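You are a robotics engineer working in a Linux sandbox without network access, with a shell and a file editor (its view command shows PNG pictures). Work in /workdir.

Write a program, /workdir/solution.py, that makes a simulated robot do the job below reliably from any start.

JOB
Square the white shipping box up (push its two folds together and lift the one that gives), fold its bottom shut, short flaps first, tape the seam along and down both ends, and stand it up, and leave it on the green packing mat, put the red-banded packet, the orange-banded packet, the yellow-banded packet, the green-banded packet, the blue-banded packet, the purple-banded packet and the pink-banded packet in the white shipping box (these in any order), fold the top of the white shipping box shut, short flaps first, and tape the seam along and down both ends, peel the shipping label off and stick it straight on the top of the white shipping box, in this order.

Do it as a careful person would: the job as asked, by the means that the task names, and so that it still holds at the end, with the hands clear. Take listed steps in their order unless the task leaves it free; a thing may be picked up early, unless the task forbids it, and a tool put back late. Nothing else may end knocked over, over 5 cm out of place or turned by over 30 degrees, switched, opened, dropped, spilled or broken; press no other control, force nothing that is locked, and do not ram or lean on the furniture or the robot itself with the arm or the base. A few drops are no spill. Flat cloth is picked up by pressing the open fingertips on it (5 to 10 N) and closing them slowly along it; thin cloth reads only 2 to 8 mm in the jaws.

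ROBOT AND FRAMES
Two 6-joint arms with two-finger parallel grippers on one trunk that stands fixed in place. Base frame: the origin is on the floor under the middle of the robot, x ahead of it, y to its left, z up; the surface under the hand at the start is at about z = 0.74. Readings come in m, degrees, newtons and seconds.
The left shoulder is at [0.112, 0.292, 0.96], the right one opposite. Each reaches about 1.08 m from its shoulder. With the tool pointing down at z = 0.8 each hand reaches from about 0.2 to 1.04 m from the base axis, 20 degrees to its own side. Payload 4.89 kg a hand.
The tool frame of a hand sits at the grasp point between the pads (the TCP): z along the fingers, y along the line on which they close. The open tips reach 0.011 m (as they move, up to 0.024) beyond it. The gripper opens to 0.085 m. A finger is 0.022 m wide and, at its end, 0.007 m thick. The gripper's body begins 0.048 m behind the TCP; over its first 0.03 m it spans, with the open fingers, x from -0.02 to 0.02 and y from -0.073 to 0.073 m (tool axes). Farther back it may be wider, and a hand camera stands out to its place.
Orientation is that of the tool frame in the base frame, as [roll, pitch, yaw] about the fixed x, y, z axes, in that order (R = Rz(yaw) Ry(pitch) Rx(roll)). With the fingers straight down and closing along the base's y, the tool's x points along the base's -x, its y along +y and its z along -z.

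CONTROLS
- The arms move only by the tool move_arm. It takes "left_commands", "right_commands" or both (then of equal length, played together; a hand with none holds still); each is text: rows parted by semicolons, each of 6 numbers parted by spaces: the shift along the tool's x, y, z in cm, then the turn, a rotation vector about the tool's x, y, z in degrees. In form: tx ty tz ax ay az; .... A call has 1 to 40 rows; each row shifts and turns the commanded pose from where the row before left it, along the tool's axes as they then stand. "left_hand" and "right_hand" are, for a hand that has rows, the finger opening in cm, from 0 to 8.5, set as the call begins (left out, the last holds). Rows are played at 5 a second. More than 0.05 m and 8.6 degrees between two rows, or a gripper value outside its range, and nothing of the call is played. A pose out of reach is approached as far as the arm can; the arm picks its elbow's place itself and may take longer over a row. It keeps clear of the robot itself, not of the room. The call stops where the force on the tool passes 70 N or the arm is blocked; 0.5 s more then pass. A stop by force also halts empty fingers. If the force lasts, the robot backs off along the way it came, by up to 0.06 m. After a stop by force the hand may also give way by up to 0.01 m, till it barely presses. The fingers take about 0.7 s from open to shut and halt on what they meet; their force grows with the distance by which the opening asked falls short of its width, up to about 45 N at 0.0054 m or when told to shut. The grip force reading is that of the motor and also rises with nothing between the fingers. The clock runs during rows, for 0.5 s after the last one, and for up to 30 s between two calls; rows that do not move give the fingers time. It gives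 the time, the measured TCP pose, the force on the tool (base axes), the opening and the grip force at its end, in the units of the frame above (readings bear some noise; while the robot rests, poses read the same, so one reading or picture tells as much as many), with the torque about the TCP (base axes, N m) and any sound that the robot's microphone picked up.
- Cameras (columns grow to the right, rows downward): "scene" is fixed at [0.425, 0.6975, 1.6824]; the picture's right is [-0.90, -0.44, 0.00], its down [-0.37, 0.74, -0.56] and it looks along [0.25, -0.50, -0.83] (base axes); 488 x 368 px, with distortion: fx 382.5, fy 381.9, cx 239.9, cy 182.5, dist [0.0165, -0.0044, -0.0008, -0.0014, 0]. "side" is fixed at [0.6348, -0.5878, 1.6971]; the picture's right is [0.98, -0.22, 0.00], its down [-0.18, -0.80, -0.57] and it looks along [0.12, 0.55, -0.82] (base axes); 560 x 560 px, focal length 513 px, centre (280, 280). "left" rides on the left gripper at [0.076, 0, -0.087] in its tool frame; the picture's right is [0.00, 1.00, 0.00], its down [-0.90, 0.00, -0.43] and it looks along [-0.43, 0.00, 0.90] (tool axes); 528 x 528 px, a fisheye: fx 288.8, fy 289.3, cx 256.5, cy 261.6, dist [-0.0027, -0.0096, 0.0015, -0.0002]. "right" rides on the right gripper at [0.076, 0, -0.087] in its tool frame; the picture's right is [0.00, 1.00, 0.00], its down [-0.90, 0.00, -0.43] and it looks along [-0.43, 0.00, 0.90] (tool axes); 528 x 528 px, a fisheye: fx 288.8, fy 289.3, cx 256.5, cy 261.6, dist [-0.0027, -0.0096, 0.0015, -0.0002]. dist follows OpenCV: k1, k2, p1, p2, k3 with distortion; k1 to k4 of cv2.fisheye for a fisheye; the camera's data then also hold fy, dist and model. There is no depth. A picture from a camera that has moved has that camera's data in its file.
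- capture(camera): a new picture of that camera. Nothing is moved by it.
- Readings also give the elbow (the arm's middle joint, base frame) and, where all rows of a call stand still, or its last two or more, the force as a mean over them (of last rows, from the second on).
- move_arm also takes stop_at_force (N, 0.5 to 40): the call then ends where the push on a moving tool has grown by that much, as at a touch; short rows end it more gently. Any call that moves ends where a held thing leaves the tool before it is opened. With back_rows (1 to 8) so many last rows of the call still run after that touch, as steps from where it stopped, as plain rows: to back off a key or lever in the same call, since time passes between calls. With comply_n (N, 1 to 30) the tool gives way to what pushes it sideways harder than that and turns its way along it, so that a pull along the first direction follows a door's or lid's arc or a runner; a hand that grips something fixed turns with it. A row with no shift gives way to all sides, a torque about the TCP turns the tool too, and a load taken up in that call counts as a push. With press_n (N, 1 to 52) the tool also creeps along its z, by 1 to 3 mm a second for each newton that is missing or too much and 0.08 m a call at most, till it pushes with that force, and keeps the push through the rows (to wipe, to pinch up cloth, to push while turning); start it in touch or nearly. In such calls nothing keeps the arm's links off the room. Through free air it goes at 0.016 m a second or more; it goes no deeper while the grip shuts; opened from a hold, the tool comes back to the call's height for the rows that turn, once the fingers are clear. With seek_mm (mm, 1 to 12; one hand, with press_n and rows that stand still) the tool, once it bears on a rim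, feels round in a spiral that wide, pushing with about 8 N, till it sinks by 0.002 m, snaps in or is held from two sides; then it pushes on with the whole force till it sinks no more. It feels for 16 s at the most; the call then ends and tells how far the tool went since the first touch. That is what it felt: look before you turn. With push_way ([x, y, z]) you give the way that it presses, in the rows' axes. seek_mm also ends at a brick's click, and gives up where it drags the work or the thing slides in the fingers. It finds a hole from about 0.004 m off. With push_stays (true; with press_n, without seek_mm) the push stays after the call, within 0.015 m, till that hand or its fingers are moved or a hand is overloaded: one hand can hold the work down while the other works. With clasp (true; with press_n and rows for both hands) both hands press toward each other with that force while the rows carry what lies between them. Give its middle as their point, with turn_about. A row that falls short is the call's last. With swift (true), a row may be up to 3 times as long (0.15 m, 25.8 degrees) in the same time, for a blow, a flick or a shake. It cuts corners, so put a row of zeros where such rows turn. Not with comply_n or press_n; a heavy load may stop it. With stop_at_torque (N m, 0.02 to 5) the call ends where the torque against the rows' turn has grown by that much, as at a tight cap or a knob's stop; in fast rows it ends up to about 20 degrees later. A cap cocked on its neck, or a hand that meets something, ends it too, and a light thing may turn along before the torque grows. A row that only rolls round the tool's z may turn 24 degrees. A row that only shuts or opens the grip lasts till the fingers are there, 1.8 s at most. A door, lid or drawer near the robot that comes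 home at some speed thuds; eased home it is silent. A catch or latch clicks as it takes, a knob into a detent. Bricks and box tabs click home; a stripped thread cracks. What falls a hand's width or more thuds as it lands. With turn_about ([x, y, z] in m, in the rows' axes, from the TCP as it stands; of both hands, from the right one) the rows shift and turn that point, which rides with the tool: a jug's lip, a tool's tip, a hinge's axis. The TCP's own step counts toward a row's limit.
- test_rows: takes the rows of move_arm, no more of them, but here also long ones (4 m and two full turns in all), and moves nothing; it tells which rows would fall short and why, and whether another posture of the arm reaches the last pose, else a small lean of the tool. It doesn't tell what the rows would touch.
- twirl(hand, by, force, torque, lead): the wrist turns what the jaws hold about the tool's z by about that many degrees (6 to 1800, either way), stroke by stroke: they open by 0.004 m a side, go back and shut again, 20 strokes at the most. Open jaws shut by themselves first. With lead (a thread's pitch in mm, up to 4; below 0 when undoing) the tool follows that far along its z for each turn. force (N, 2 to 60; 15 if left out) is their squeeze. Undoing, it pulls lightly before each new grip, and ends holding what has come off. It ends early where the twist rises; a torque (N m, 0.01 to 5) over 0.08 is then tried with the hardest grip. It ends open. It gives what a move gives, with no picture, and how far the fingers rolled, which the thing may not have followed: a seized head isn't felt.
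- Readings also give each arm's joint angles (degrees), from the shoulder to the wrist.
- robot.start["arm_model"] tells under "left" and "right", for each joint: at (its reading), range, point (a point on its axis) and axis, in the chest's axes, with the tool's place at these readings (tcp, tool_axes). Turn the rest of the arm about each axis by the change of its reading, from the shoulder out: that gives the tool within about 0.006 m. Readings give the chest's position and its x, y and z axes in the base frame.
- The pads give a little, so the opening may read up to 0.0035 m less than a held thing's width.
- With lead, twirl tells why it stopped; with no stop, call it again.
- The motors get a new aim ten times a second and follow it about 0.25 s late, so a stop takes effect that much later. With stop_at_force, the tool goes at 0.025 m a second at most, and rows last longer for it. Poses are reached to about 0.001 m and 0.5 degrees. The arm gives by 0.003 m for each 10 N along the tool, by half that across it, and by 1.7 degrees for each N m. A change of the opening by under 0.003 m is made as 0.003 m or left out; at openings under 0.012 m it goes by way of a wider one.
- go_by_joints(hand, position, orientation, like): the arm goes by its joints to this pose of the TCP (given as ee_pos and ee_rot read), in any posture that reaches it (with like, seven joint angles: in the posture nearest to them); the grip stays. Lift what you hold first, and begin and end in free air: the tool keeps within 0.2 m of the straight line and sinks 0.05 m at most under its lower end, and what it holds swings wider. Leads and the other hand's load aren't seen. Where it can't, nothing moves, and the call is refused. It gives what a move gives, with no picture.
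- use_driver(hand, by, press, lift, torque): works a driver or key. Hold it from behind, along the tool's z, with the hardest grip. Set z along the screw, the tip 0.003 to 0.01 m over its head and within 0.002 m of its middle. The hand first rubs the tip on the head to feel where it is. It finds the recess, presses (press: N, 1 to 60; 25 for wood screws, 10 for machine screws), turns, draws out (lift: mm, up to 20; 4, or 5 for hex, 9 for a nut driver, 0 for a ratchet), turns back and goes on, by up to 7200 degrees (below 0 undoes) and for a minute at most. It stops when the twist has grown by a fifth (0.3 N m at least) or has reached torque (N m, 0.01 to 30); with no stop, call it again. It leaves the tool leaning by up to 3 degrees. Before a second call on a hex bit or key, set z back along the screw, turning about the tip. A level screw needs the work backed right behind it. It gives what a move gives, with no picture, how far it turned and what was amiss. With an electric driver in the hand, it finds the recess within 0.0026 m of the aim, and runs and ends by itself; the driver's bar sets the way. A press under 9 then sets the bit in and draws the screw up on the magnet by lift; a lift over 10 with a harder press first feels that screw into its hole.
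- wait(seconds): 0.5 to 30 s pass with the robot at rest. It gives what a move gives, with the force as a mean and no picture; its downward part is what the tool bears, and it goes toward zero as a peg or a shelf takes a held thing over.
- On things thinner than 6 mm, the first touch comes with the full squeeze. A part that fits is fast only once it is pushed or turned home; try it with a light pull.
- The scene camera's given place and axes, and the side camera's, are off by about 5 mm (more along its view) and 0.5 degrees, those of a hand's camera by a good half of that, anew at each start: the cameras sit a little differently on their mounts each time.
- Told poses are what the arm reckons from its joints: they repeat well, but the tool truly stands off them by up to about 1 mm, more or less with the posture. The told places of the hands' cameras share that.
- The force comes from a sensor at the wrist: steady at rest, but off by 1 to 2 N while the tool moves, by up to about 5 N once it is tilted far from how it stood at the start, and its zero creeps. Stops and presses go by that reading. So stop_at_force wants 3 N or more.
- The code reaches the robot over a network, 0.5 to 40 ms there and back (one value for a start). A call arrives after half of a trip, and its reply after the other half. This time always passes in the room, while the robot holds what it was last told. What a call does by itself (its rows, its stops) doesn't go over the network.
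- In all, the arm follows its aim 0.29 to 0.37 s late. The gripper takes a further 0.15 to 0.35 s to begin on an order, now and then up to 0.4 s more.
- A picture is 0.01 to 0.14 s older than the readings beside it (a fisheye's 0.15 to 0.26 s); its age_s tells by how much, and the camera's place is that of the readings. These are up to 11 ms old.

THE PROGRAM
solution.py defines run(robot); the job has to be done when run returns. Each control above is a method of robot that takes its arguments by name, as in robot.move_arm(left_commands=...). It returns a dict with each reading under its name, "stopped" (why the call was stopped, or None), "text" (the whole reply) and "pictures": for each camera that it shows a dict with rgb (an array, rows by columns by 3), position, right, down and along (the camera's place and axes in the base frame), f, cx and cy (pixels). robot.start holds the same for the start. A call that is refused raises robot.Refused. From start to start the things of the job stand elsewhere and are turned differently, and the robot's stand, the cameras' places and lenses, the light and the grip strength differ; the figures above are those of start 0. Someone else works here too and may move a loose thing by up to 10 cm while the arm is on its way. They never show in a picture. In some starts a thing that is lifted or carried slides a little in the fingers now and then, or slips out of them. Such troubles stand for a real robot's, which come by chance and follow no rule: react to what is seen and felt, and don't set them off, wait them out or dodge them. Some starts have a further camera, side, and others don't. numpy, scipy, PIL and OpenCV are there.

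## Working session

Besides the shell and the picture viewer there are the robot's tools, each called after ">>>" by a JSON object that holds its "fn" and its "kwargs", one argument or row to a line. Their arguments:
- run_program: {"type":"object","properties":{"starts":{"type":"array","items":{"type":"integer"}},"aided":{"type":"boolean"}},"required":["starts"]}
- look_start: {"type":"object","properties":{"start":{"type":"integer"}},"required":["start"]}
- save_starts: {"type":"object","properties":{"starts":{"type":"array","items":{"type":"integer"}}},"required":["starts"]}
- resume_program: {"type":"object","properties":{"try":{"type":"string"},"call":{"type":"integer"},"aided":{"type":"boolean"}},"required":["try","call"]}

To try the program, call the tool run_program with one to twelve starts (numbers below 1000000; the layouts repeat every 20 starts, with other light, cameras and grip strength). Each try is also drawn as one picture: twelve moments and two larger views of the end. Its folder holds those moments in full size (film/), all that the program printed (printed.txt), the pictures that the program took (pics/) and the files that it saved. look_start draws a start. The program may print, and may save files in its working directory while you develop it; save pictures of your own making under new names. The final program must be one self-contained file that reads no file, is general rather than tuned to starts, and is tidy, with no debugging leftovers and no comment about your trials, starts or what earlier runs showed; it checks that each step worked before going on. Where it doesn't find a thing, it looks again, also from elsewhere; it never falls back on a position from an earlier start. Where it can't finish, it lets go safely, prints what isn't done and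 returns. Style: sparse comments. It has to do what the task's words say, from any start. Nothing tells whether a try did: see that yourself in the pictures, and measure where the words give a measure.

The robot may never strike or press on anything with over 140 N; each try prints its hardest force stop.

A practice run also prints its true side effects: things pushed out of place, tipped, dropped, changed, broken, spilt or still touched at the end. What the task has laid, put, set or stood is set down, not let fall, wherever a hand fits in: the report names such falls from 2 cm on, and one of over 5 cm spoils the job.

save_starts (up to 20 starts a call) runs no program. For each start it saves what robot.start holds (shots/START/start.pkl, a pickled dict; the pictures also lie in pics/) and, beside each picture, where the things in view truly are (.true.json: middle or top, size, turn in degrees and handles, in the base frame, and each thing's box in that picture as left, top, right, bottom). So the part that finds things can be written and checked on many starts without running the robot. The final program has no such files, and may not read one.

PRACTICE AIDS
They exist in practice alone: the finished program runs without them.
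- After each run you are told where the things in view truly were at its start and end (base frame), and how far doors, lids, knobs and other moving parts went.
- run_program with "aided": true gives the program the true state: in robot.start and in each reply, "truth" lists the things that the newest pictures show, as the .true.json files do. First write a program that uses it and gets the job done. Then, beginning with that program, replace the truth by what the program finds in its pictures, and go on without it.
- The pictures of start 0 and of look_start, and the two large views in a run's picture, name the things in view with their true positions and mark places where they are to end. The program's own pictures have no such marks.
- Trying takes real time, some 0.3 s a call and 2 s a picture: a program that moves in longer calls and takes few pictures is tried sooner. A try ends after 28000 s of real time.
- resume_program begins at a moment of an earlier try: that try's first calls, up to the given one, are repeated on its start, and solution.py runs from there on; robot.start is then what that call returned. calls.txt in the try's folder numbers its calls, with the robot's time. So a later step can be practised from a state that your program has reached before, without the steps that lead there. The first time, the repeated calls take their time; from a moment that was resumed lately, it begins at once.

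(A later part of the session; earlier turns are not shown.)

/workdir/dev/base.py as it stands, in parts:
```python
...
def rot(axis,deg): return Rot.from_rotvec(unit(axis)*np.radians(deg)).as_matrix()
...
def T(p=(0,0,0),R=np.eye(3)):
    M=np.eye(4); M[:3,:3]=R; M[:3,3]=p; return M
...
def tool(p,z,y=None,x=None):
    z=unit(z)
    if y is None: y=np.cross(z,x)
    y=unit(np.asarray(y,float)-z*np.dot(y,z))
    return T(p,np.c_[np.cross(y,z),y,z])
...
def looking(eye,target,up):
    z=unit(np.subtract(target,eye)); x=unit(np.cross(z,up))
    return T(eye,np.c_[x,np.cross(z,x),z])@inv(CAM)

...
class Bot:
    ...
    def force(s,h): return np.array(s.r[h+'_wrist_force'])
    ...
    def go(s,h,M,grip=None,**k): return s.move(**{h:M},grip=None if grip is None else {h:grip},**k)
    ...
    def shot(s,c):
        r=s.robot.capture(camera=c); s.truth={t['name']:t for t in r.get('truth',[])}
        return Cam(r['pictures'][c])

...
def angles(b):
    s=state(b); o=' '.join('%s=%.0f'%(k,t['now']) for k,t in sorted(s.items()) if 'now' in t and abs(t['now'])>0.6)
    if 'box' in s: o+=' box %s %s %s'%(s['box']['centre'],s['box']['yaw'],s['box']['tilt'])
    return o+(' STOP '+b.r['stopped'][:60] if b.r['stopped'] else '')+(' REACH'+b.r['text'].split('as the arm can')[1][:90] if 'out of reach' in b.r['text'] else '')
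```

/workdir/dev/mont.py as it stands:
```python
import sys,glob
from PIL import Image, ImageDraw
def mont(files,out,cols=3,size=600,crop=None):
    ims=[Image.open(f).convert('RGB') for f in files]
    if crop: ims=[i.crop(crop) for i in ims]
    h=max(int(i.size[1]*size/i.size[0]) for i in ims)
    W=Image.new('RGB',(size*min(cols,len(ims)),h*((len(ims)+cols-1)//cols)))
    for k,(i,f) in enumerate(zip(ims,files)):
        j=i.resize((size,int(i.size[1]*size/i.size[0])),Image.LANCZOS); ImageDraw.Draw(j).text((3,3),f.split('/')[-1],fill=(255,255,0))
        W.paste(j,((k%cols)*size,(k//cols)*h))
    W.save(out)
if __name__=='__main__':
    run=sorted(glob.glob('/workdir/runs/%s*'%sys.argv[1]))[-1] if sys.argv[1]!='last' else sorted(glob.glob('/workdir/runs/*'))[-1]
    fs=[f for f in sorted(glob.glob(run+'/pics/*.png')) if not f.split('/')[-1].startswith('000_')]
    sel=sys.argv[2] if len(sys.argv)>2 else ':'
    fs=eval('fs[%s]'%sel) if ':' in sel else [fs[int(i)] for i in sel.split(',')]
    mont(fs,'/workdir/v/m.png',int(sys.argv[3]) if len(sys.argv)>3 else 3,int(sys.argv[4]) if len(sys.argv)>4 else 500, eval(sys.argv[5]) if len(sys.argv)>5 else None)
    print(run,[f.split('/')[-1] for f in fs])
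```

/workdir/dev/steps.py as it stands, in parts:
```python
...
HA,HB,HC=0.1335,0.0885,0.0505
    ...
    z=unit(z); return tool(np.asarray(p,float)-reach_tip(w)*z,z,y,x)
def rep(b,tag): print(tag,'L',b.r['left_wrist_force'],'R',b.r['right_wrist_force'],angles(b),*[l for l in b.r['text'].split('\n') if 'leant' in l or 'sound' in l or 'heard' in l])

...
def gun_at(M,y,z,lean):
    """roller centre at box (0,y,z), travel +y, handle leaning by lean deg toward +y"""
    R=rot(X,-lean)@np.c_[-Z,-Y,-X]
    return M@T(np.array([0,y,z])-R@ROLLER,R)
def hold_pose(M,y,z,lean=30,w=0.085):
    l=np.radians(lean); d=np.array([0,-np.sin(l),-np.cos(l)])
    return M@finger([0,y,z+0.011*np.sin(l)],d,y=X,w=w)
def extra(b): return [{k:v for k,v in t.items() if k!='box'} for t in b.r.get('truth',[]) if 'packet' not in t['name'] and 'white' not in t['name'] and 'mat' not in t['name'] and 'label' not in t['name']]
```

View /workdir/v/m.png

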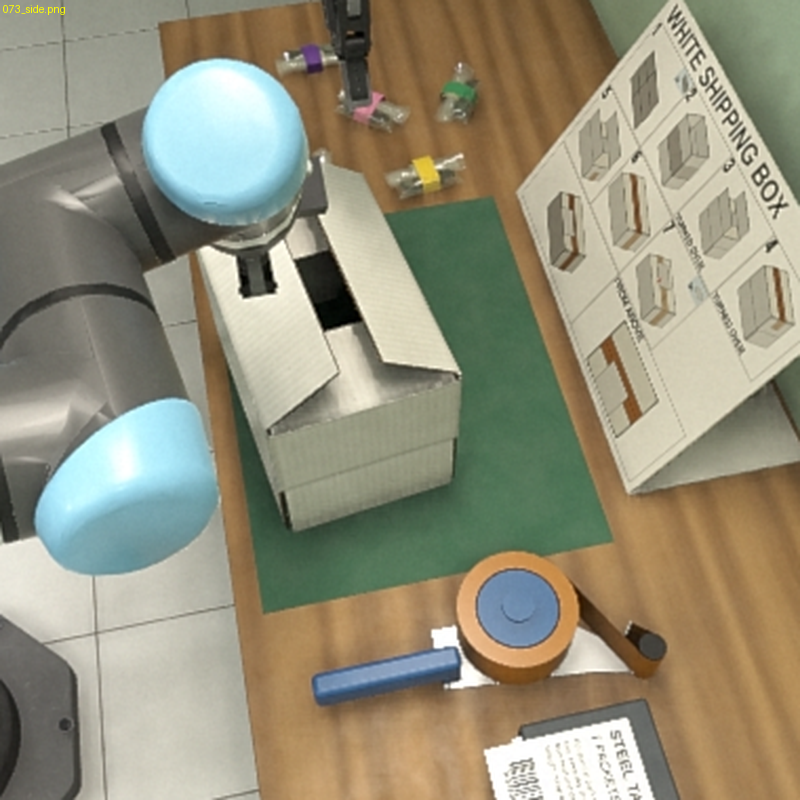

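```bash
cd /workdir; ls runs/020_start0/pics
cat > solution.py <<'E'
import sys; sys.path.insert(0,'/workdir/dev')
from steps import *
def run(robot):
    b=Bot(robot); b.verbose=False
    M=T([0.678,0.035,0.877],rot(Z,9))
    HOLD=tool([0.035,0,0],-Z,-Y)
    hp=lambda y,z: hold_pose(M,y,z)
    f0=b.force('right')
    def rep(tag): print(tag,'L',b.r['left_wrist_force'],'R',np.round((b.force('right')-f0)@M[:3,:3],1),angles(b),*[l for l in b.r['text'].split('\n') if 'sound' in l or 'heard' in l])
    G=lambda y,z,l: gun_at(M,y,z,l)@HOLD
    b.go('left',hp(0.10,0.043),still=2); rep('hold')
    y0=-HA-RR
    for d in (-0.005,0,0.004,0.007):
        b.go('right',G(y0+d,0.0,-20),step=0.005,still=2); rep(d)
    for z in (0.015,0.035,0.05):
        b.go('right',G(y0+d,z,-20),step=0.005,still=2); rep(z)
    b.shot('side')
    top=0.0525
    b.go('right',[G(-HA-(RR-0.007*np.cos(t)-0.002*np.sin(t))*np.cos(t),top+(RR-0.007*np.cos(t)-0.002*np.sin(t))*np.sin(t),-20) for t in np.radians([20,45,70,90])],step=0.004,still=2); rep('corner')
    for y in (-0.12,-0.09,-0.05,0):
        b.go('right',G(y,top+RR-0.002,-20),step=0.005,still=2); rep(y)
    b.shot('side'); print(extra(b))
E
```

```text
073_side.json
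073_side.png
091_side.json
091_side.png
```

>>> {"fn": "resume_program", "kwargs": {
  "try": "020_start0",
  "call": 68,
  "aided": true
}}

```text
start 0: the program ran to its end; ended at 241 s after 15 calls; force stops 0; side effects: parcel back bottom is still touched; parcel front bottom is still touched; pc gun is still touched; picture: runs/021_start0/film.png
truly, at the start (base frame, m): white shipping box middle [0.74, 0.135, 0.742], turned -90.0 degrees; green packing mat top [0.748, 0.05, 0.74], turned 90.0 degrees; red-banded packet middle [0.609, 0.363, 0.75], turned -157.0 degrees; white shipping box inside top [0.695, 0.135, 0.828], turned -90.0 degrees; orange-banded packet middle [0.72, 0.345, 0.75], turned -92.0 degrees; yellow-banded packet middle [0.846, 0.328, 0.75], turned 8.0 degrees; green-banded packet middle [0.919, 0.456, 0.75], turned 60.0 degrees; blue-banded packet middle [0.605, 0.477, 0.75], turned -121.0 degrees; purple-banded packet middle [0.745, 0.571, 0.75], turned -177.0 degrees; pink-banded packet middle [0.802, 0.459, 0.75], turned -40.0 degrees; shipping label middle [0.798, -0.415, 0.815], turned -90.0 degrees; white shipping box back bottom flap middle [0.646, -0.035, 0.752], turned to 0.0 degrees (shut 90.0, open 0.0); white shipping box right bottom flap middle [0.65, -0.08, 0.745], turned to -0.0 degrees (shut 90.0, open 0.0); white shipping box front bottom flap middle [0.646, 0.135, 0.742], turned to 0.0 degrees (shut 90.0, open 0.0); white shipping box back wall middle [0.74, -0.035, 0.752], turned to 178.0 degrees (shut 90.0, open 0.0); white shipping box right wall middle [0.74, -0.08, 0.745], turned to 2.0 degrees (shut 90.0, open 0.0)
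truly, at the end (base frame, m): white shipping box middle [0.591, 0.023, 0.876], turned -81.0 degrees; red-banded packet middle [0.609, 0.363, 0.75], turned -157.0 degrees; white shipping box inside top [0.676, 0.037, 0.921], turned -81.0 degrees; orange-banded packet middle [0.719, 0.348, 0.75], turned -92.0 degrees; yellow-banded packet middle [0.846, 0.328, 0.75], turned 8.0 degrees; green-banded packet middle [0.919, 0.456, 0.75], turned 60.0 degrees; blue-banded packet middle [0.605, 0.477, 0.75], turned -121.0 degrees; purple-banded packet middle [0.745, 0.571, 0.75], turned -177.0 degrees; pink-banded packet middle [0.802, 0.459, 0.75], turned -40.0 degrees; shipping label middle [0.798, -0.415, 0.815], turned -90.0 degrees; white shipping box left bottom flap middle [0.662, 0.125, 0.91], turned to 107.3 degrees (shut 90.0, open 0.0); white shipping box left wall middle [0.656, 0.166, 0.876], turned to 89.5 degrees (shut 90.0, open 0.0); blue tape gun middle [0.696, -0.104, 1.085], turned -81.0 degrees; white shipping box front bottom flap middle [0.633, 0.03, 0.926], turned to 91.1 degrees (shut 90.0, open 0.0); white shipping box back bottom flap middle [0.72, 0.042, 0.926], turned to 91.4 degrees (shut 90.0, open 0.0); white shipping box back wall middle [0.762, 0.049, 0.876], turned to 90.5 degrees (shut 90.0, open 0.0)
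truly, parts that move: white shipping box back bottom flap turns from 90 (shut) to 0 (open) degrees: 0 at the start, 0 to 91.4 on the way, 91.4 at the end; white shipping box right bottom flap turns from 90 (shut) to 0 (open) degrees: -0 at the start, -0 to 88.5 on the way, 88.5 at the end; white shipping box front bottom flap turns from 90 (shut) to 0 (open) degrees: 0 at the start, 0 to 91.1 on the way, 91.1 at the end; white shipping box back wall turns from 90 (shut) to 0 (open) degrees: 178 at the start, 90.5 to 178 on the way, 90.5 at the end; white shipping box right wall turns from 90 (shut) to 0 (open) degrees: 2 at the start, 2 to 88.7 on the way, 88.7 at the end; white shipping box left bottom flap turns from 90 (shut) to 0 (open) degrees: 88.5 at the start, 88.5 to 107.5 on the way, 107.3 at the end; white shipping box left wall turns from 90 (shut) to 0 (open) degrees: 88.7 at the start, 88.5 to 89.5 on the way, 89.5 at the end; white shipping box right top flap turns from 90 (shut) to 0 (open) degrees: -0 at the start, -0 to -0 on the way, -0 at the end
hold L [1.9, -1.2, 20.4] R [-0.1  0.2  0.2] BBFk=90 BWk=92 FBF=90 LBF=90 LW=88 box [0.592, 0.022, 0.877] -81.0 90
-0.005 L [2.0, -1.1, 20.5] R [-0.4  0.1  0.6] BBFk=90 BWk=92 FBF=90 LBF=90 LW=88 box [0.592, 0.022, 0.877] -81.0 90
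0 L [2.0, -1.1, 20.3] R [ 0.2 -0.3  1.3] BBFk=90 BWk=92 FBF=90 LBF=90 LW=88 box [0.592, 0.022, 0.877] -81.0 90
0.004 L [1.5, 0.2, 20.5] R [ 0.7 -2.2  0.8] BBFk=90 BWk=92 FBF=90 LBF=90 LW=88 box [0.592, 0.023, 0.877] -81.0 90
0.007 L [1.6, 1.7, 20.8] R [-0.1 -4.5  0.6] BBFk=90 BWk=92 FBF=90 LBF=90 LW=88 box [0.592, 0.023, 0.878] -81.0 90
0.015 L [1.5, 2.5, 20.3] R [ 0.3 -3.5 -0.4] BBFk=90 BWk=92 FBF=90 LBF=90 LW=88 box [0.592, 0.023, 0.878] -81.0 90 heard: rip
0.035 L [1.4, 2.0, 20.7] R [-0.8 -3.3  0. ] BBFk=90 BWk=92 FBF=90 LBF=90 LW=88 box [0.592, 0.023, 0.878] -81.0 90
0.05 L [1.3, 2.5, 20.4] R [ 0.1 -3.4 -0.5] BBFk=90 BWk=92 FBF=90 LBF=90 LW=88 box [0.592, 0.023, 0.878] -81.0 90
corner L [1.9, -0.2, 20.5] R [-0.8 -3.6  1.5] BBFk=90 BWk=92 FBF=90 LBF=90 LW=88 box [0.592, 0.023, 0.877] -81.0 90 heard: rip
-0.12 L [1.7, 1.8, 20.0] R [ -0.1 -12.9   9.8] BBFk=90 BWk=91 FBF=90 LBF=90 LW=89 box [0.591, 0.023, 0.876] -81.0 90 heard: rip
-0.09 L [1.7, 2.1, 17.8] R [ -0.2 -20.1  28.3] BBFk=91 BWk=91 FBF=91 LBF=100 LW=89 box [0.591, 0.023, 0.876] -81.0 90
-0.05 L [0.6, 1.9, 17.2] R [  0.7 -21.   39.9] BBFk=91 BWk=90 FBF=91 LBF=108 LW=90 box [0.591, 0.023, 0.876] -81.0 90
0 L [-1.1, 1.5, 16.9] R [  2.6 -17.4  46.7] BBFk=91 BWk=90 FBF=91 LBF=107 LW=90 box [0.591, 0.023, 0.876] -81.0 90
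[{'name': 'blue tape gun', 'centre': [0.696, -0.104, 1.085], 'size': [0.307, 0.125, 0.058], 'yaw': -81.0, 'tilt': 90, 'foot_top_z': [0.92, 1.25], 'handles': [[0.69, -0.06, 1.169]]}]
```

```bash
cd /workdir; python3 dev/mont.py last -2: 2 750 "(130,130,430,430)"
```

```text
/workdir/runs/021_start0 ['103_side.png', '109_side.png']
```

View /workdir/v/m.png

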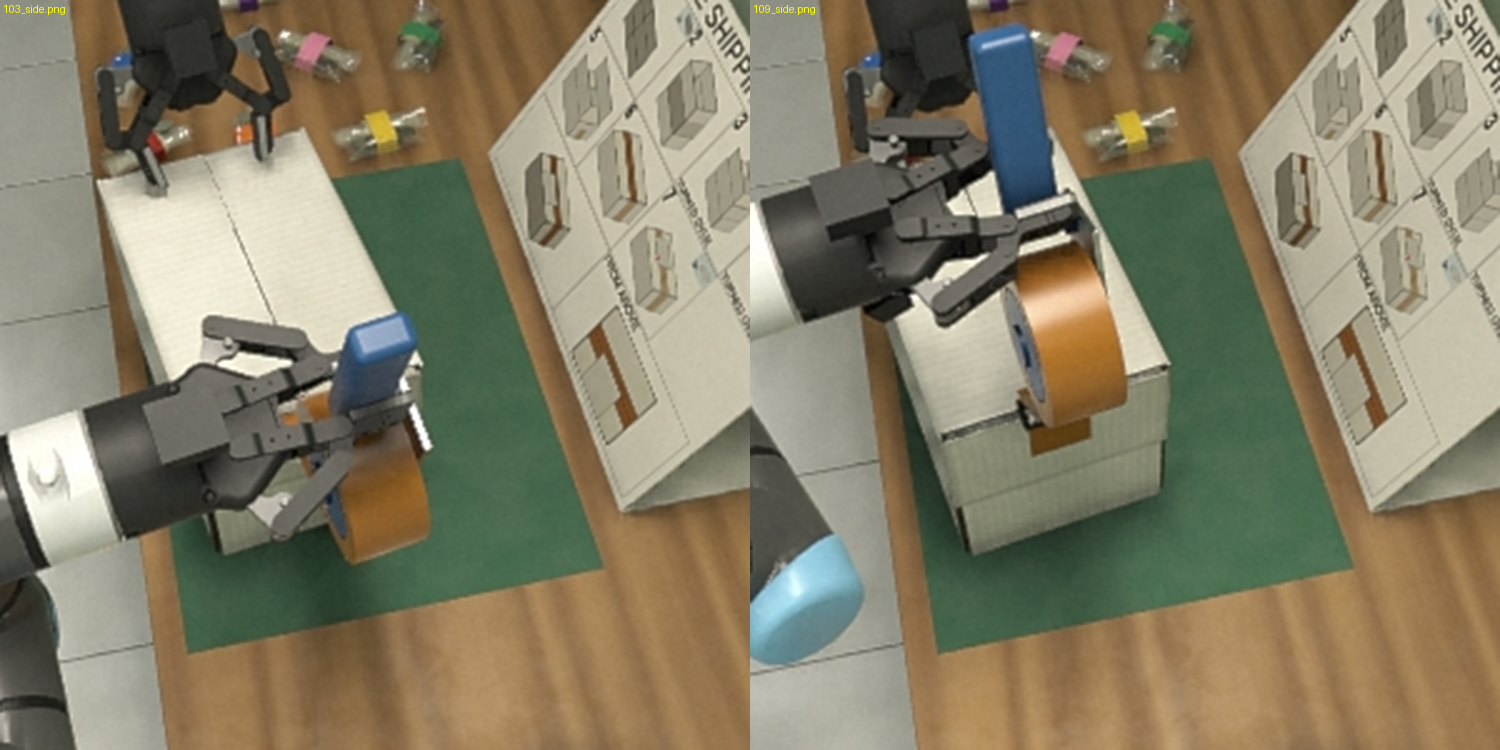

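```bash
cd /workdir
cat > solution.py <<'E'
import sys; sys.path.insert(0,'/workdir/dev')
from steps import *
def run(robot):
    b=Bot(robot); b.verbose=False
    M=T([0.678,0.035,0.877],rot(Z,9))
    HOLD=tool([0.035,0,0],-Z,-Y)
    hp=lambda y,z: hold_pose(M,y,z)
    f0=b.force('right')
    def rep(tag): print(tag,'L',b.r['left_wrist_force'],'R',np.round((b.force('right')-f0)@M[:3,:3],1),angles(b),*[l for l in b.r['text'].split('\n') if 'sound' in l or 'heard' in l])
    G=lambda y,z,l: gun_at(M,y,z,l)@HOLD
    b.go('left',hp(0.10,0.043),still=2)
    y0=-HA-RR
    b.go('right',G(y0-0.02,0.0,-3),still=2); f0=b.force('right')
    for d in (0,0.007):
        b.go('right',G(y0+d,0.0,-3),step=0.005,still=2); rep(d)
    for z in (0.045,0.055,0.062,0.068):
        b.go('right',G(y0+d,z,-3),step=0.005,still=2); rep(z)
    b.go('right',G(-HA,0.070,10),step=0.005,still=2); rep('over')
    for z in (0.068,0.066,0.064):
        b.go('right',G(-HA+0.005,z,10),step=0.005,still=2); rep(z)
        if (b.force('right')-f0)[2]>4: break
    for y in (-0.11,-0.08,-0.04,0):
        b.go('right',G(y,z,10),step=0.005,still=2); rep(y)
    b.shot('side'); print(extra(b))
    b.go('left',[hp(0.10,0.055),hp(0.12,0.08)],step=0.005,still=2); rep('left up')
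    b.go('left',hp(0.35,0.15)); rep('away')
    b.shot('side')
E
```

```text
(no output)
```

>>> {"fn": "resume_program", "kwargs": {
  "try": "020_start0",
  "call": 68,
  "aided": true
}}

```text
start 0: the program ran to its end; ended at 251 s after 20 calls; force stops 0; side effects: pc gun is still touched; picture: runs/022_start0/film.png
truly, at the start (base frame, m): white shipping box middle [0.74, 0.135, 0.742], turned -90.0 degrees; green packing mat top [0.748, 0.05, 0.74], turned 90.0 degrees; red-banded packet middle [0.609, 0.363, 0.75], turned -157.0 degrees; white shipping box inside top [0.695, 0.135, 0.828], turned -90.0 degrees; orange-banded packet middle [0.72, 0.345, 0.75], turned -92.0 degrees; yellow-banded packet middle [0.846, 0.328, 0.75], turned 8.0 degrees; green-banded packet middle [0.919, 0.456, 0.75], turned 60.0 degrees; blue-banded packet middle [0.605, 0.477, 0.75], turned -121.0 degrees; purple-banded packet middle [0.745, 0.571, 0.75], turned -177.0 degrees; pink-banded packet middle [0.802, 0.459, 0.75], turned -40.0 degrees; shipping label middle [0.798, -0.415, 0.815], turned -90.0 degrees; white shipping box back bottom flap middle [0.646, -0.035, 0.752], turned to 0.0 degrees (shut 90.0, open 0.0); white shipping box right bottom flap middle [0.65, -0.08, 0.745], turned to -0.0 degrees (shut 90.0, open 0.0); white shipping box front bottom flap middle [0.646, 0.135, 0.742], turned to 0.0 degrees (shut 90.0, open 0.0); white shipping box back wall middle [0.74, -0.035, 0.752], turned to 178.0 degrees (shut 90.0, open 0.0); white shipping box right wall middle [0.74, -0.08, 0.745], turned to 2.0 degrees (shut 90.0, open 0.0)
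truly, at the end (base frame, m): white shipping box middle [0.592, 0.022, 0.876], turned -81.0 degrees; red-banded packet middle [0.609, 0.363, 0.75], turned -157.0 degrees; white shipping box inside top [0.677, 0.035, 0.921], turned -81.0 degrees; orange-banded packet middle [0.719, 0.348, 0.75], turned -92.0 degrees; yellow-banded packet middle [0.846, 0.328, 0.75], turned 8.0 degrees; green-banded packet middle [0.919, 0.456, 0.75], turned 60.0 degrees; blue-banded packet middle [0.605, 0.477, 0.75], turned -121.0 degrees; purple-banded packet middle [0.745, 0.571, 0.75], turned -177.0 degrees; pink-banded packet middle [0.802, 0.459, 0.75], turned -40.0 degrees; shipping label middle [0.798, -0.415, 0.815], turned -90.0 degrees; blue tape gun middle [0.682, 0.008, 1.091], turned -79.0 degrees; white shipping box front bottom flap middle [0.634, 0.029, 0.928], turned to 88.6 degrees (shut 90.0, open 0.0); white shipping box back bottom flap middle [0.721, 0.038, 0.928], turned to 88.6 degrees (shut 90.0, open 0.0); white shipping box left bottom flap middle [0.663, 0.121, 0.923], turned to 89.7 degrees (shut 90.0, open 0.0); white shipping box right bottom flap middle [0.692, -0.054, 0.923], turned to 89.7 degrees (shut 90.0, open 0.0); white shipping box left wall middle [0.657, 0.164, 0.876], turned to 88.6 degrees (shut 90.0, open 0.0)
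truly, parts that move: white shipping box back bottom flap turns from 90 (shut) to 0 (open) degrees: 0 at the start, 0 to 90.3 on the way, 88.6 at the end; white shipping box right bottom flap turns from 90 (shut) to 0 (open) degrees: -0 at the start, -0 to 89.7 on the way, 89.7 at the end; white shipping box front bottom flap turns from 90 (shut) to 0 (open) degrees: 0 at the start, 0 to 90.3 on the way, 88.6 at the end; white shipping box back wall turns from 90 (shut) to 0 (open) degrees: 178 at the start, 91.4 to 178 on the way, 91.4 at the end; white shipping box right wall turns from 90 (shut) to 0 (open) degrees: 2 at the start, 2 to 2 on the way, 2 at the end; white shipping box left bottom flap turns from 90 (shut) to 0 (open) degrees: 89.6 at the start, 89.6 to 90 on the way, 89.7 at the end; white shipping box left wall turns from 90 (shut) to 0 (open) degrees: 88.6 at the start, 88.5 to 88.6 on the way, 88.6 at the end
0 L [1.8, -0.9, 20.4] R [ 0.6 -0.5  0. ] BBFk=90 BWk=92 FBF=90 LBF=90 LW=88 box [0.592, 0.022, 0.877] -81.0 90
0.007 L [1.3, 1.2, 20.4] R [ 0.9 -4.7  0.8] BBFk=90 BWk=92 FBF=90 LBF=90 LW=88 box [0.592, 0.023, 0.877] -81.0 90
0.045 L [1.6, 2.4, 20.8] R [ 0.4 -3.8 -0.8] BBFk=90 BWk=92 FBF=90 LBF=90 LW=88 box [0.592, 0.023, 0.878] -81.0 90
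0.055 L [2.3, 0.0, 20.4] R [ 0.2 -3.2 -0.1] BBFk=90 BWk=92 FBF=90 LBF=90 LW=88 box [0.592, 0.023, 0.877] -81.0 90
0.062 L [1.9, -1.1, 20.3] R [ 0.7 -0.4 -0.8] BBFk=90 BWk=92 FBF=90 LBF=90 LW=88 box [0.592, 0.022, 0.877] -81.0 90
0.068 L [1.9, -1.3, 20.4] R [ 0.3 -0.  -1.1] BBFk=90 BWk=92 FBF=90 LBF=90 LW=88 box [0.592, 0.022, 0.877] -81.0 90
over L [2.3, -1.2, 20.5] R [-0.4 -0.5  0. ] BBFk=90 BWk=92 FBF=90 LBF=90 LW=88 box [0.592, 0.022, 0.877] -81.0 90
0.068 L [1.8, -1.4, 20.5] R [ 0.3 -1.   0.4] BBFk=90 BWk=92 FBF=90 LBF=90 LW=88 box [0.592, 0.022, 0.877] -81.0 90
0.066 L [1.5, -1.2, 20.3] R [ 0.2 -1.1 -0.5] BBFk=90 BWk=92 FBF=90 LBF=90 LW=88 box [0.592, 0.022, 0.877] -81.0 90
0.064 L [1.9, -1.6, 20.3] R [-0.1 -0.5 -0.3] BBFk=90 BWk=92 FBF=90 LBF=90 LW=88 box [0.592, 0.022, 0.877] -81.0 90
-0.11 L [2.1, -3.1, 20.4] R [ 0.4 -0.8  0.9] BBFk=90 BWk=92 FBF=90 LBF=90 LW=88 box [0.592, 0.022, 0.877] -81.0 90
-0.08 L [2.2, -2.4, 20.5] R [-0.5 -1.   1.1] BBFk=90 BWk=92 FBF=90 LBF=90 LW=88 box [0.592, 0.022, 0.877] -81.0 90
-0.04 L [1.5, -1.1, 20.2] R [-0.9 -0.8 -0.8] BBFk=90 BWk=92 FBF=90 LBF=90 LW=88 box [0.592, 0.022, 0.877] -81.0 90
0 L [2.1, -0.9, 20.4] R [ 0.3 -0.6  0. ] BBFk=90 BWk=92 FBF=90 LBF=90 LW=88 box [0.592, 0.022, 0.877] -81.0 90
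[{'name': 'blue tape gun', 'centre': [0.682, 0.008, 1.09], 'size': [0.307, 0.125, 0.058], 'yaw': -79.0, 'tilt': 90, 'foot_top_z': [0.927, 1.252], 'handles': [[0.676, 0.041, 1.179]]}]
left up L [1.0, 0.6, -1.7] R [ 0.1 -0.4  2.6] BBFk=89 BWk=91 FBF=89 LBF=90 LW=89 box [0.592, 0.022, 0.876] -81.0 90 STOP stopped in row 6 (left hand): the held thing left the tool;  heard: rip
away L [1.7, 0.8, -2.3] R [ 0.4 -0.5  4.6] BBFk=89 FBF=89 LBF=90 LW=89 RBF=90 box [0.592, 0.022, 0.876] -81.0 90
```

```bash
cd /workdir; tail -1 runs/022_start0/calls.txt; python3 dev/mont.py last -2: 2 750 "(130,130,430,430)"
```

```text
88 250.9 s capture
/workdir/runs/022_start0 ['112_side.png', '115_side.png']
```

View /workdir/v/m.png

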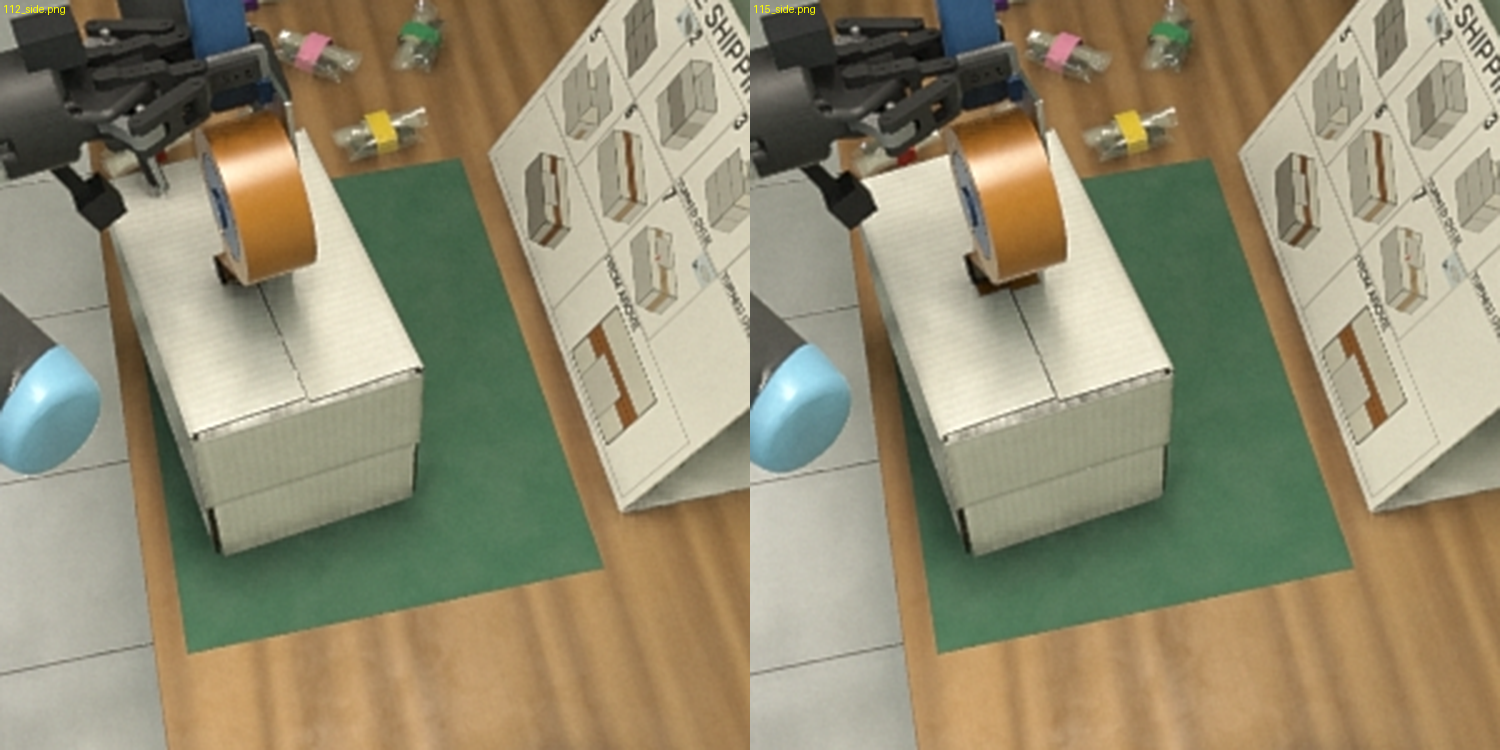

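```bash
cd /workdir
cat > solution.py <<'E'
import sys; sys.path.insert(0,'/workdir/dev')
from steps import *
def run(robot):
    b=Bot(robot); b.verbose=False
    M=T([0.678,0.035,0.877],rot(Z,9))
    HOLD=tool([0.035,0,0],-Z,-Y)
    f0=b.force('right')-[0,0,4.6]
    def rep(tag): print(tag,'R',np.round((b.force('right')-f0)@M[:3,:3],1),angles(b),*[l for l in b.r['text'].split('\n') if 'sound' in l or 'heard' in l])
    G=lambda y,z,l: gun_at(M,y,z,l)@HOLD
    b.go('left',looking([0.80,0.45,1.0],[0.66,0.16,0.92],Z)) 
    for y in (0.03,0.07,0.11,0.133):
        b.go('right',G(y,0.063,10),step=0.005,still=2); rep(y)
    b.shot('left')
    b.go('right',G(y,0.063,55),step=0.005,still=2); rep('lean')
    for t in (20,45,70,90):
        a=np.radians(t)
        b.go('right',G(HA+0.0105*np.sin(a),0.052+0.0105*np.cos(a),55),step=0.003,still=2); rep(t)
    for z,d in ((0.04,0.002),(0.025,0.004),(0.01,0.006),(0,0.008)):
        b.go('right',G(HA+RR-d,z,55),step=0.003,still=2); rep(z)
    b.shot('left')
    for l in (48,42,36):
        b.go('right',G(HA+RR-d,z,l),step=0.003,still=2); rep(l)
    b.go('right',G(HA+RR+0.03,z,l),step=0.003,still=2); rep('off')
    b.shot('left')
    b.go('right',G(HA+RR+0.04,0.12,l),step=0.005,still=2); rep('off')
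    b.shot('left'); b.shot('side')
E
```

```text
(no output)
```

>>> {"fn": "resume_program", "kwargs": {
  "try": "022_start0",
  "call": 88,
  "aided": true
}}

```text
start 0: the program ran to its end; ended at 306 s after 24 calls; force stops 0; side effects: pc gun is still touched; picture: runs/023_start0/film.png
truly, at the start (base frame, m): white shipping box middle [0.74, 0.135, 0.742], turned -90.0 degrees; green packing mat top [0.748, 0.05, 0.74], turned 90.0 degrees; red-banded packet middle [0.609, 0.363, 0.75], turned -157.0 degrees; white shipping box inside top [0.695, 0.135, 0.828], turned -90.0 degrees; orange-banded packet middle [0.72, 0.345, 0.75], turned -92.0 degrees; yellow-banded packet middle [0.846, 0.328, 0.75], turned 8.0 degrees; green-banded packet middle [0.919, 0.456, 0.75], turned 60.0 degrees; blue-banded packet middle [0.605, 0.477, 0.75], turned -121.0 degrees; purple-banded packet middle [0.745, 0.571, 0.75], turned -177.0 degrees; pink-banded packet middle [0.802, 0.459, 0.75], turned -40.0 degrees; shipping label middle [0.798, -0.415, 0.815], turned -90.0 degrees; white shipping box back bottom flap middle [0.646, -0.035, 0.752], turned to 0.0 degrees (shut 90.0, open 0.0); white shipping box right bottom flap middle [0.65, -0.08, 0.745], turned to -0.0 degrees (shut 90.0, open 0.0); white shipping box front bottom flap middle [0.646, 0.135, 0.742], turned to 0.0 degrees (shut 90.0, open 0.0); white shipping box back wall middle [0.74, -0.035, 0.752], turned to 178.0 degrees (shut 90.0, open 0.0); white shipping box right wall middle [0.74, -0.08, 0.745], turned to 2.0 degrees (shut 90.0, open 0.0)
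truly, at the end (base frame, m): white shipping box middle [0.594, 0.002, 0.876], turned -80.0 degrees; red-banded packet middle [0.609, 0.363, 0.75], turned -157.0 degrees; white shipping box inside top [0.679, 0.017, 0.921], turned -80.0 degrees; orange-banded packet middle [0.719, 0.348, 0.75], turned -92.0 degrees; yellow-banded packet middle [0.846, 0.328, 0.75], turned 8.0 degrees; green-banded packet middle [0.919, 0.456, 0.75], turned 60.0 degrees; blue-banded packet middle [0.605, 0.477, 0.75], turned -121.0 degrees; purple-banded packet middle [0.745, 0.571, 0.75], turned -177.0 degrees; pink-banded packet middle [0.802, 0.459, 0.75], turned -40.0 degrees; shipping label middle [0.798, -0.415, 0.815], turned -90.0 degrees; blue tape gun middle [0.65, 0.219, 1.206], turned -81.0 degrees; white shipping box left wall middle [0.658, 0.145, 0.876], turned to 88.6 degrees (shut 90.0, open 0.0); white shipping box left bottom flap middle [0.664, 0.102, 0.923], turned to 89.7 degrees (shut 90.0, open 0.0); white shipping box left top flap middle [0.658, 0.145, 0.787], turned to 0.0 degrees (shut 90.0, open 0.0); white shipping box back bottom flap middle [0.723, 0.02, 0.928], turned to 89.2 degrees (shut 90.0, open 0.0); white shipping box back wall middle [0.766, 0.028, 0.876], turned to 91.4 degrees (shut 90.0, open 0.0)
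truly, parts that move: white shipping box back bottom flap turns from 90 (shut) to 0 (open) degrees: 0 at the start, 0 to 90.3 on the way, 89.2 at the end; white shipping box right bottom flap turns from 90 (shut) to 0 (open) degrees: -0 at the start, -0 to 89.7 on the way, 89.7 at the end; white shipping box front bottom flap turns from 90 (shut) to 0 (open) degrees: 0 at the start, 0 to 90.3 on the way, 89.1 at the end; white shipping box back wall turns from 90 (shut) to 0 (open) degrees: 178 at the start, 91.4 to 178 on the way, 91.4 at the end; white shipping box right wall turns from 90 (shut) to 0 (open) degrees: 2 at the start, 2 to 2 on the way, 2 at the end; white shipping box left bottom flap turns from 90 (shut) to 0 (open) degrees: 89.6 at the start, 89.6 to 90 on the way, 89.7 at the end; white shipping box left wall turns from 90 (shut) to 0 (open) degrees: 88.6 at the start, 88.5 to 88.6 on the way, 88.6 at the end; white shipping box left top flap turns from 90 (shut) to 0 (open) degrees: 0 at the start, 0 to 0 on the way, 0 at the end
0.03 R [-0.3 -1.6 10.1] BBFk=89 FBF=89 LBF=90 LW=89 RBF=90 box [0.592, 0.022, 0.876] -81.0 90 heard: rip
0.07 R [ 0.9 -1.3 10.4] BBFk=89 FBF=89 LBF=90 LW=89 RBF=90 box [0.591, 0.022, 0.876] -81.0 90 heard: rip
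0.11 R [0.5 0.1 5.8] BBFk=89 FBF=89 LBF=90 LW=89 box [0.591, 0.022, 0.876] -81.0 90 heard: rip
0.133 R [-0.8  0.4 -0.1] BBFk=89 FBF=89 LBF=90 LW=89 box [0.592, 0.018, 0.876] -81.0 90 heard: rip
lean R [-0.6 -0.1 -0.5] BBFk=89 FBF=89 LBF=90 LW=89 box [0.594, 0.002, 0.876] -80.0 90 REACH: row 27 (row 27: the arm would meet the other arm; short by 0.003 m and 1.0 degrees)
righ
20 R [-0.6 -0.1 -0.5] BBFk=89 FBF=89 LBF=90 LW=89 box [0.594, 0.002, 0.876] -80.0 90
45 R [-0.7 -0.3 -0.6] BBFk=89 FBF=89 LBF=90 LW=89 box [0.594, 0.002, 0.876] -80.0 90
70 R [-0.8 -0.2 -0.6] BBFk=89 FBF=89 LBF=90 LW=89 box [0.594, 0.002, 0.876] -80.0 90
90 R [-0.5  0.3 -0.4] BBFk=89 FBF=89 LBF=90 LW=89 box [0.594, 0.002, 0.876] -80.0 90
0.04 R [-0.4  0.3 -0.3] BBFk=89 FBF=89 LBF=90 LW=89 box [0.594, 0.002, 0.876] -80.0 90
0.025 R [-0.4  0.1 -0.4] BBFk=89 FBF=89 LBF=90 LW=89 box [0.594, 0.002, 0.876] -80.0 90
0.01 R [-0.3  0.2 -0.1] BBFk=89 FBF=89 LBF=90 LW=89 box [0.594, 0.002, 0.876] -80.0 90
0 R [-0.4  0.3 -0.2] BBFk=89 FBF=89 LBF=90 LW=89 box [0.594, 0.002, 0.876] -80.0 90
48 R [ 0.1  0.8 -0.6] BBFk=89 FBF=89 LBF=90 LW=89 box [0.594, 0.002, 0.876] -80.0 90
42 R [-0.3  0.6 -0.2] BBFk=89 FBF=89 LBF=90 LW=89 box [0.594, 0.002, 0.876] -80.0 90
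36 R [-0.1  0.9 -0.4] BBFk=89 FBF=89 LBF=90 LW=89 box [0.594, 0.002, 0.876] -80.0 90
off R [-0.7 -0.6 -0.6] BBFk=89 FBF=89 LBF=90 LW=89 box [0.594, 0.002, 0.876] -80.0 90
off R [ 0.2 -0.  -0.7] BBFk=89 BWk=91 LBF=90 LW=89 box [0.594, 0.002, 0.876] -80.0 90 heard: snap
```

```bash
cd /workdir; python3 dev/mont.py last -5: 3 560
```

```text
/workdir/runs/023_start0 ['123_left.png', '135_left.png', '140_left.png', '143_left.png', '144_side.png']
```

View /workdir/v/m.png

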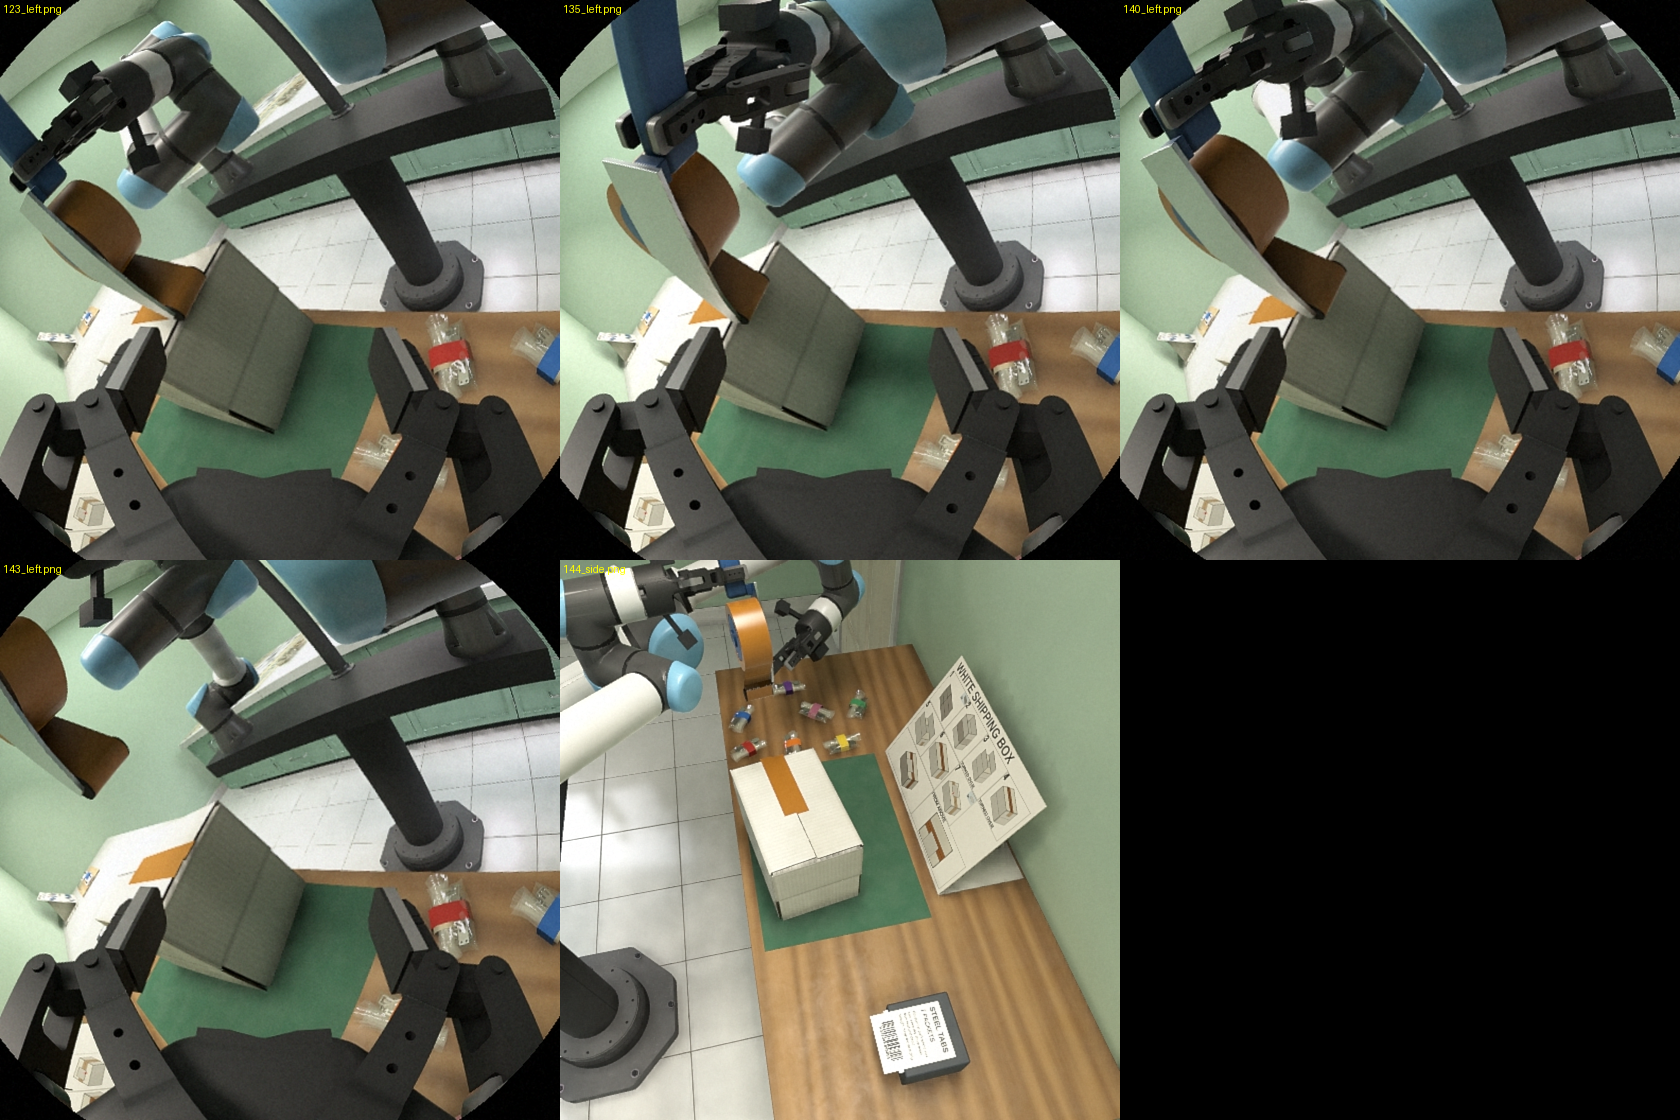

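```bash
cd /workdir
cat > solution.py <<'E'
import sys; sys.path.insert(0,'/workdir/dev')
from steps import *
def run(robot):
    b=Bot(robot); b.verbose=False
    M=T([0.678,0.035,0.877],rot(Z,9))
    HOLD=tool([0.035,0,0],-Z,-Y)
    f0=b.force('right')
    def rep(tag): print(tag,np.round((b.force('right')-f0)@M[:3,:3],1),*[l for l in b.r['text'].split('\n') if 'sound' in l or 'heard' in l],b.r['stopped'] or '')
    G=lambda y,z,l,x=0: gun_at(M@T([x,0,0]),y,z,l)@HOLD
    b.go('left',hold_pose(M,0.10,0.043),still=2)
    y0=-HA-RR
    b.go('right',G(y0-0.02,0.0,-20,0.05),still=2); f0=b.force('right')
    b.go('right',G(y0-0.002,-0.03,-20,0.05),still=2)
    for i,d in enumerate((0.0015,0.003,0.0045,0.006)):
        b.go('right',[G(y0+d,-0.03+0.012*i,-20,0.05),G(y0+d,-0.018+0.012*i,-20,0.05)],step=0.005,still=2); rep(('force',d))
    for o in (0.02,0.04,0.06,0.08,0.1):
        b.go('right',G(y0-o,0.018,-20,0.05),step=0.01); rep(('away',o))
    b.go('right',G(y0-0.02,-0.03,-6,-0.05))
    for i,l in enumerate((-6,-10,-14,-18)):
        b.go('right',[G(y0+0.007,-0.03+0.012*i,l,-0.05),G(y0+0.007,-0.018+0.012*i,l,-0.05)],step=0.005,still=2); rep(('lean',l))
    b.go('right',[G(y0-0.1,0.02,l,-0.05),G(y0-0.05,0.09,-35),G(-0.10,0.08,-35),G(-0.10,0.068,-35)],still=2); f0=b.force('right'); rep('over')
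    for z in (0.065,0.063,0.061,0.059,0.057):
        b.go('right',G(-0.10,z,-35),still=2); rep(z)
        if (b.force('right')-f0)[2]>3.5: break
    b.go('right',G(-0.05,z,-35),step=0.005,still=2); rep('roll')
    for l in (-39,-43,-47,-52):
        b.go('right',G(-0.05,z,l),turn=2,still=2); rep(l)
    b.go('right',G(-0.05,z+0.02,l),step=0.005); rep('up')
    b.go('right',G(-0.05,z+0.12,0),step=0.02); rep('up')
    b.shot('side')
E
```

```text
(no output)
```

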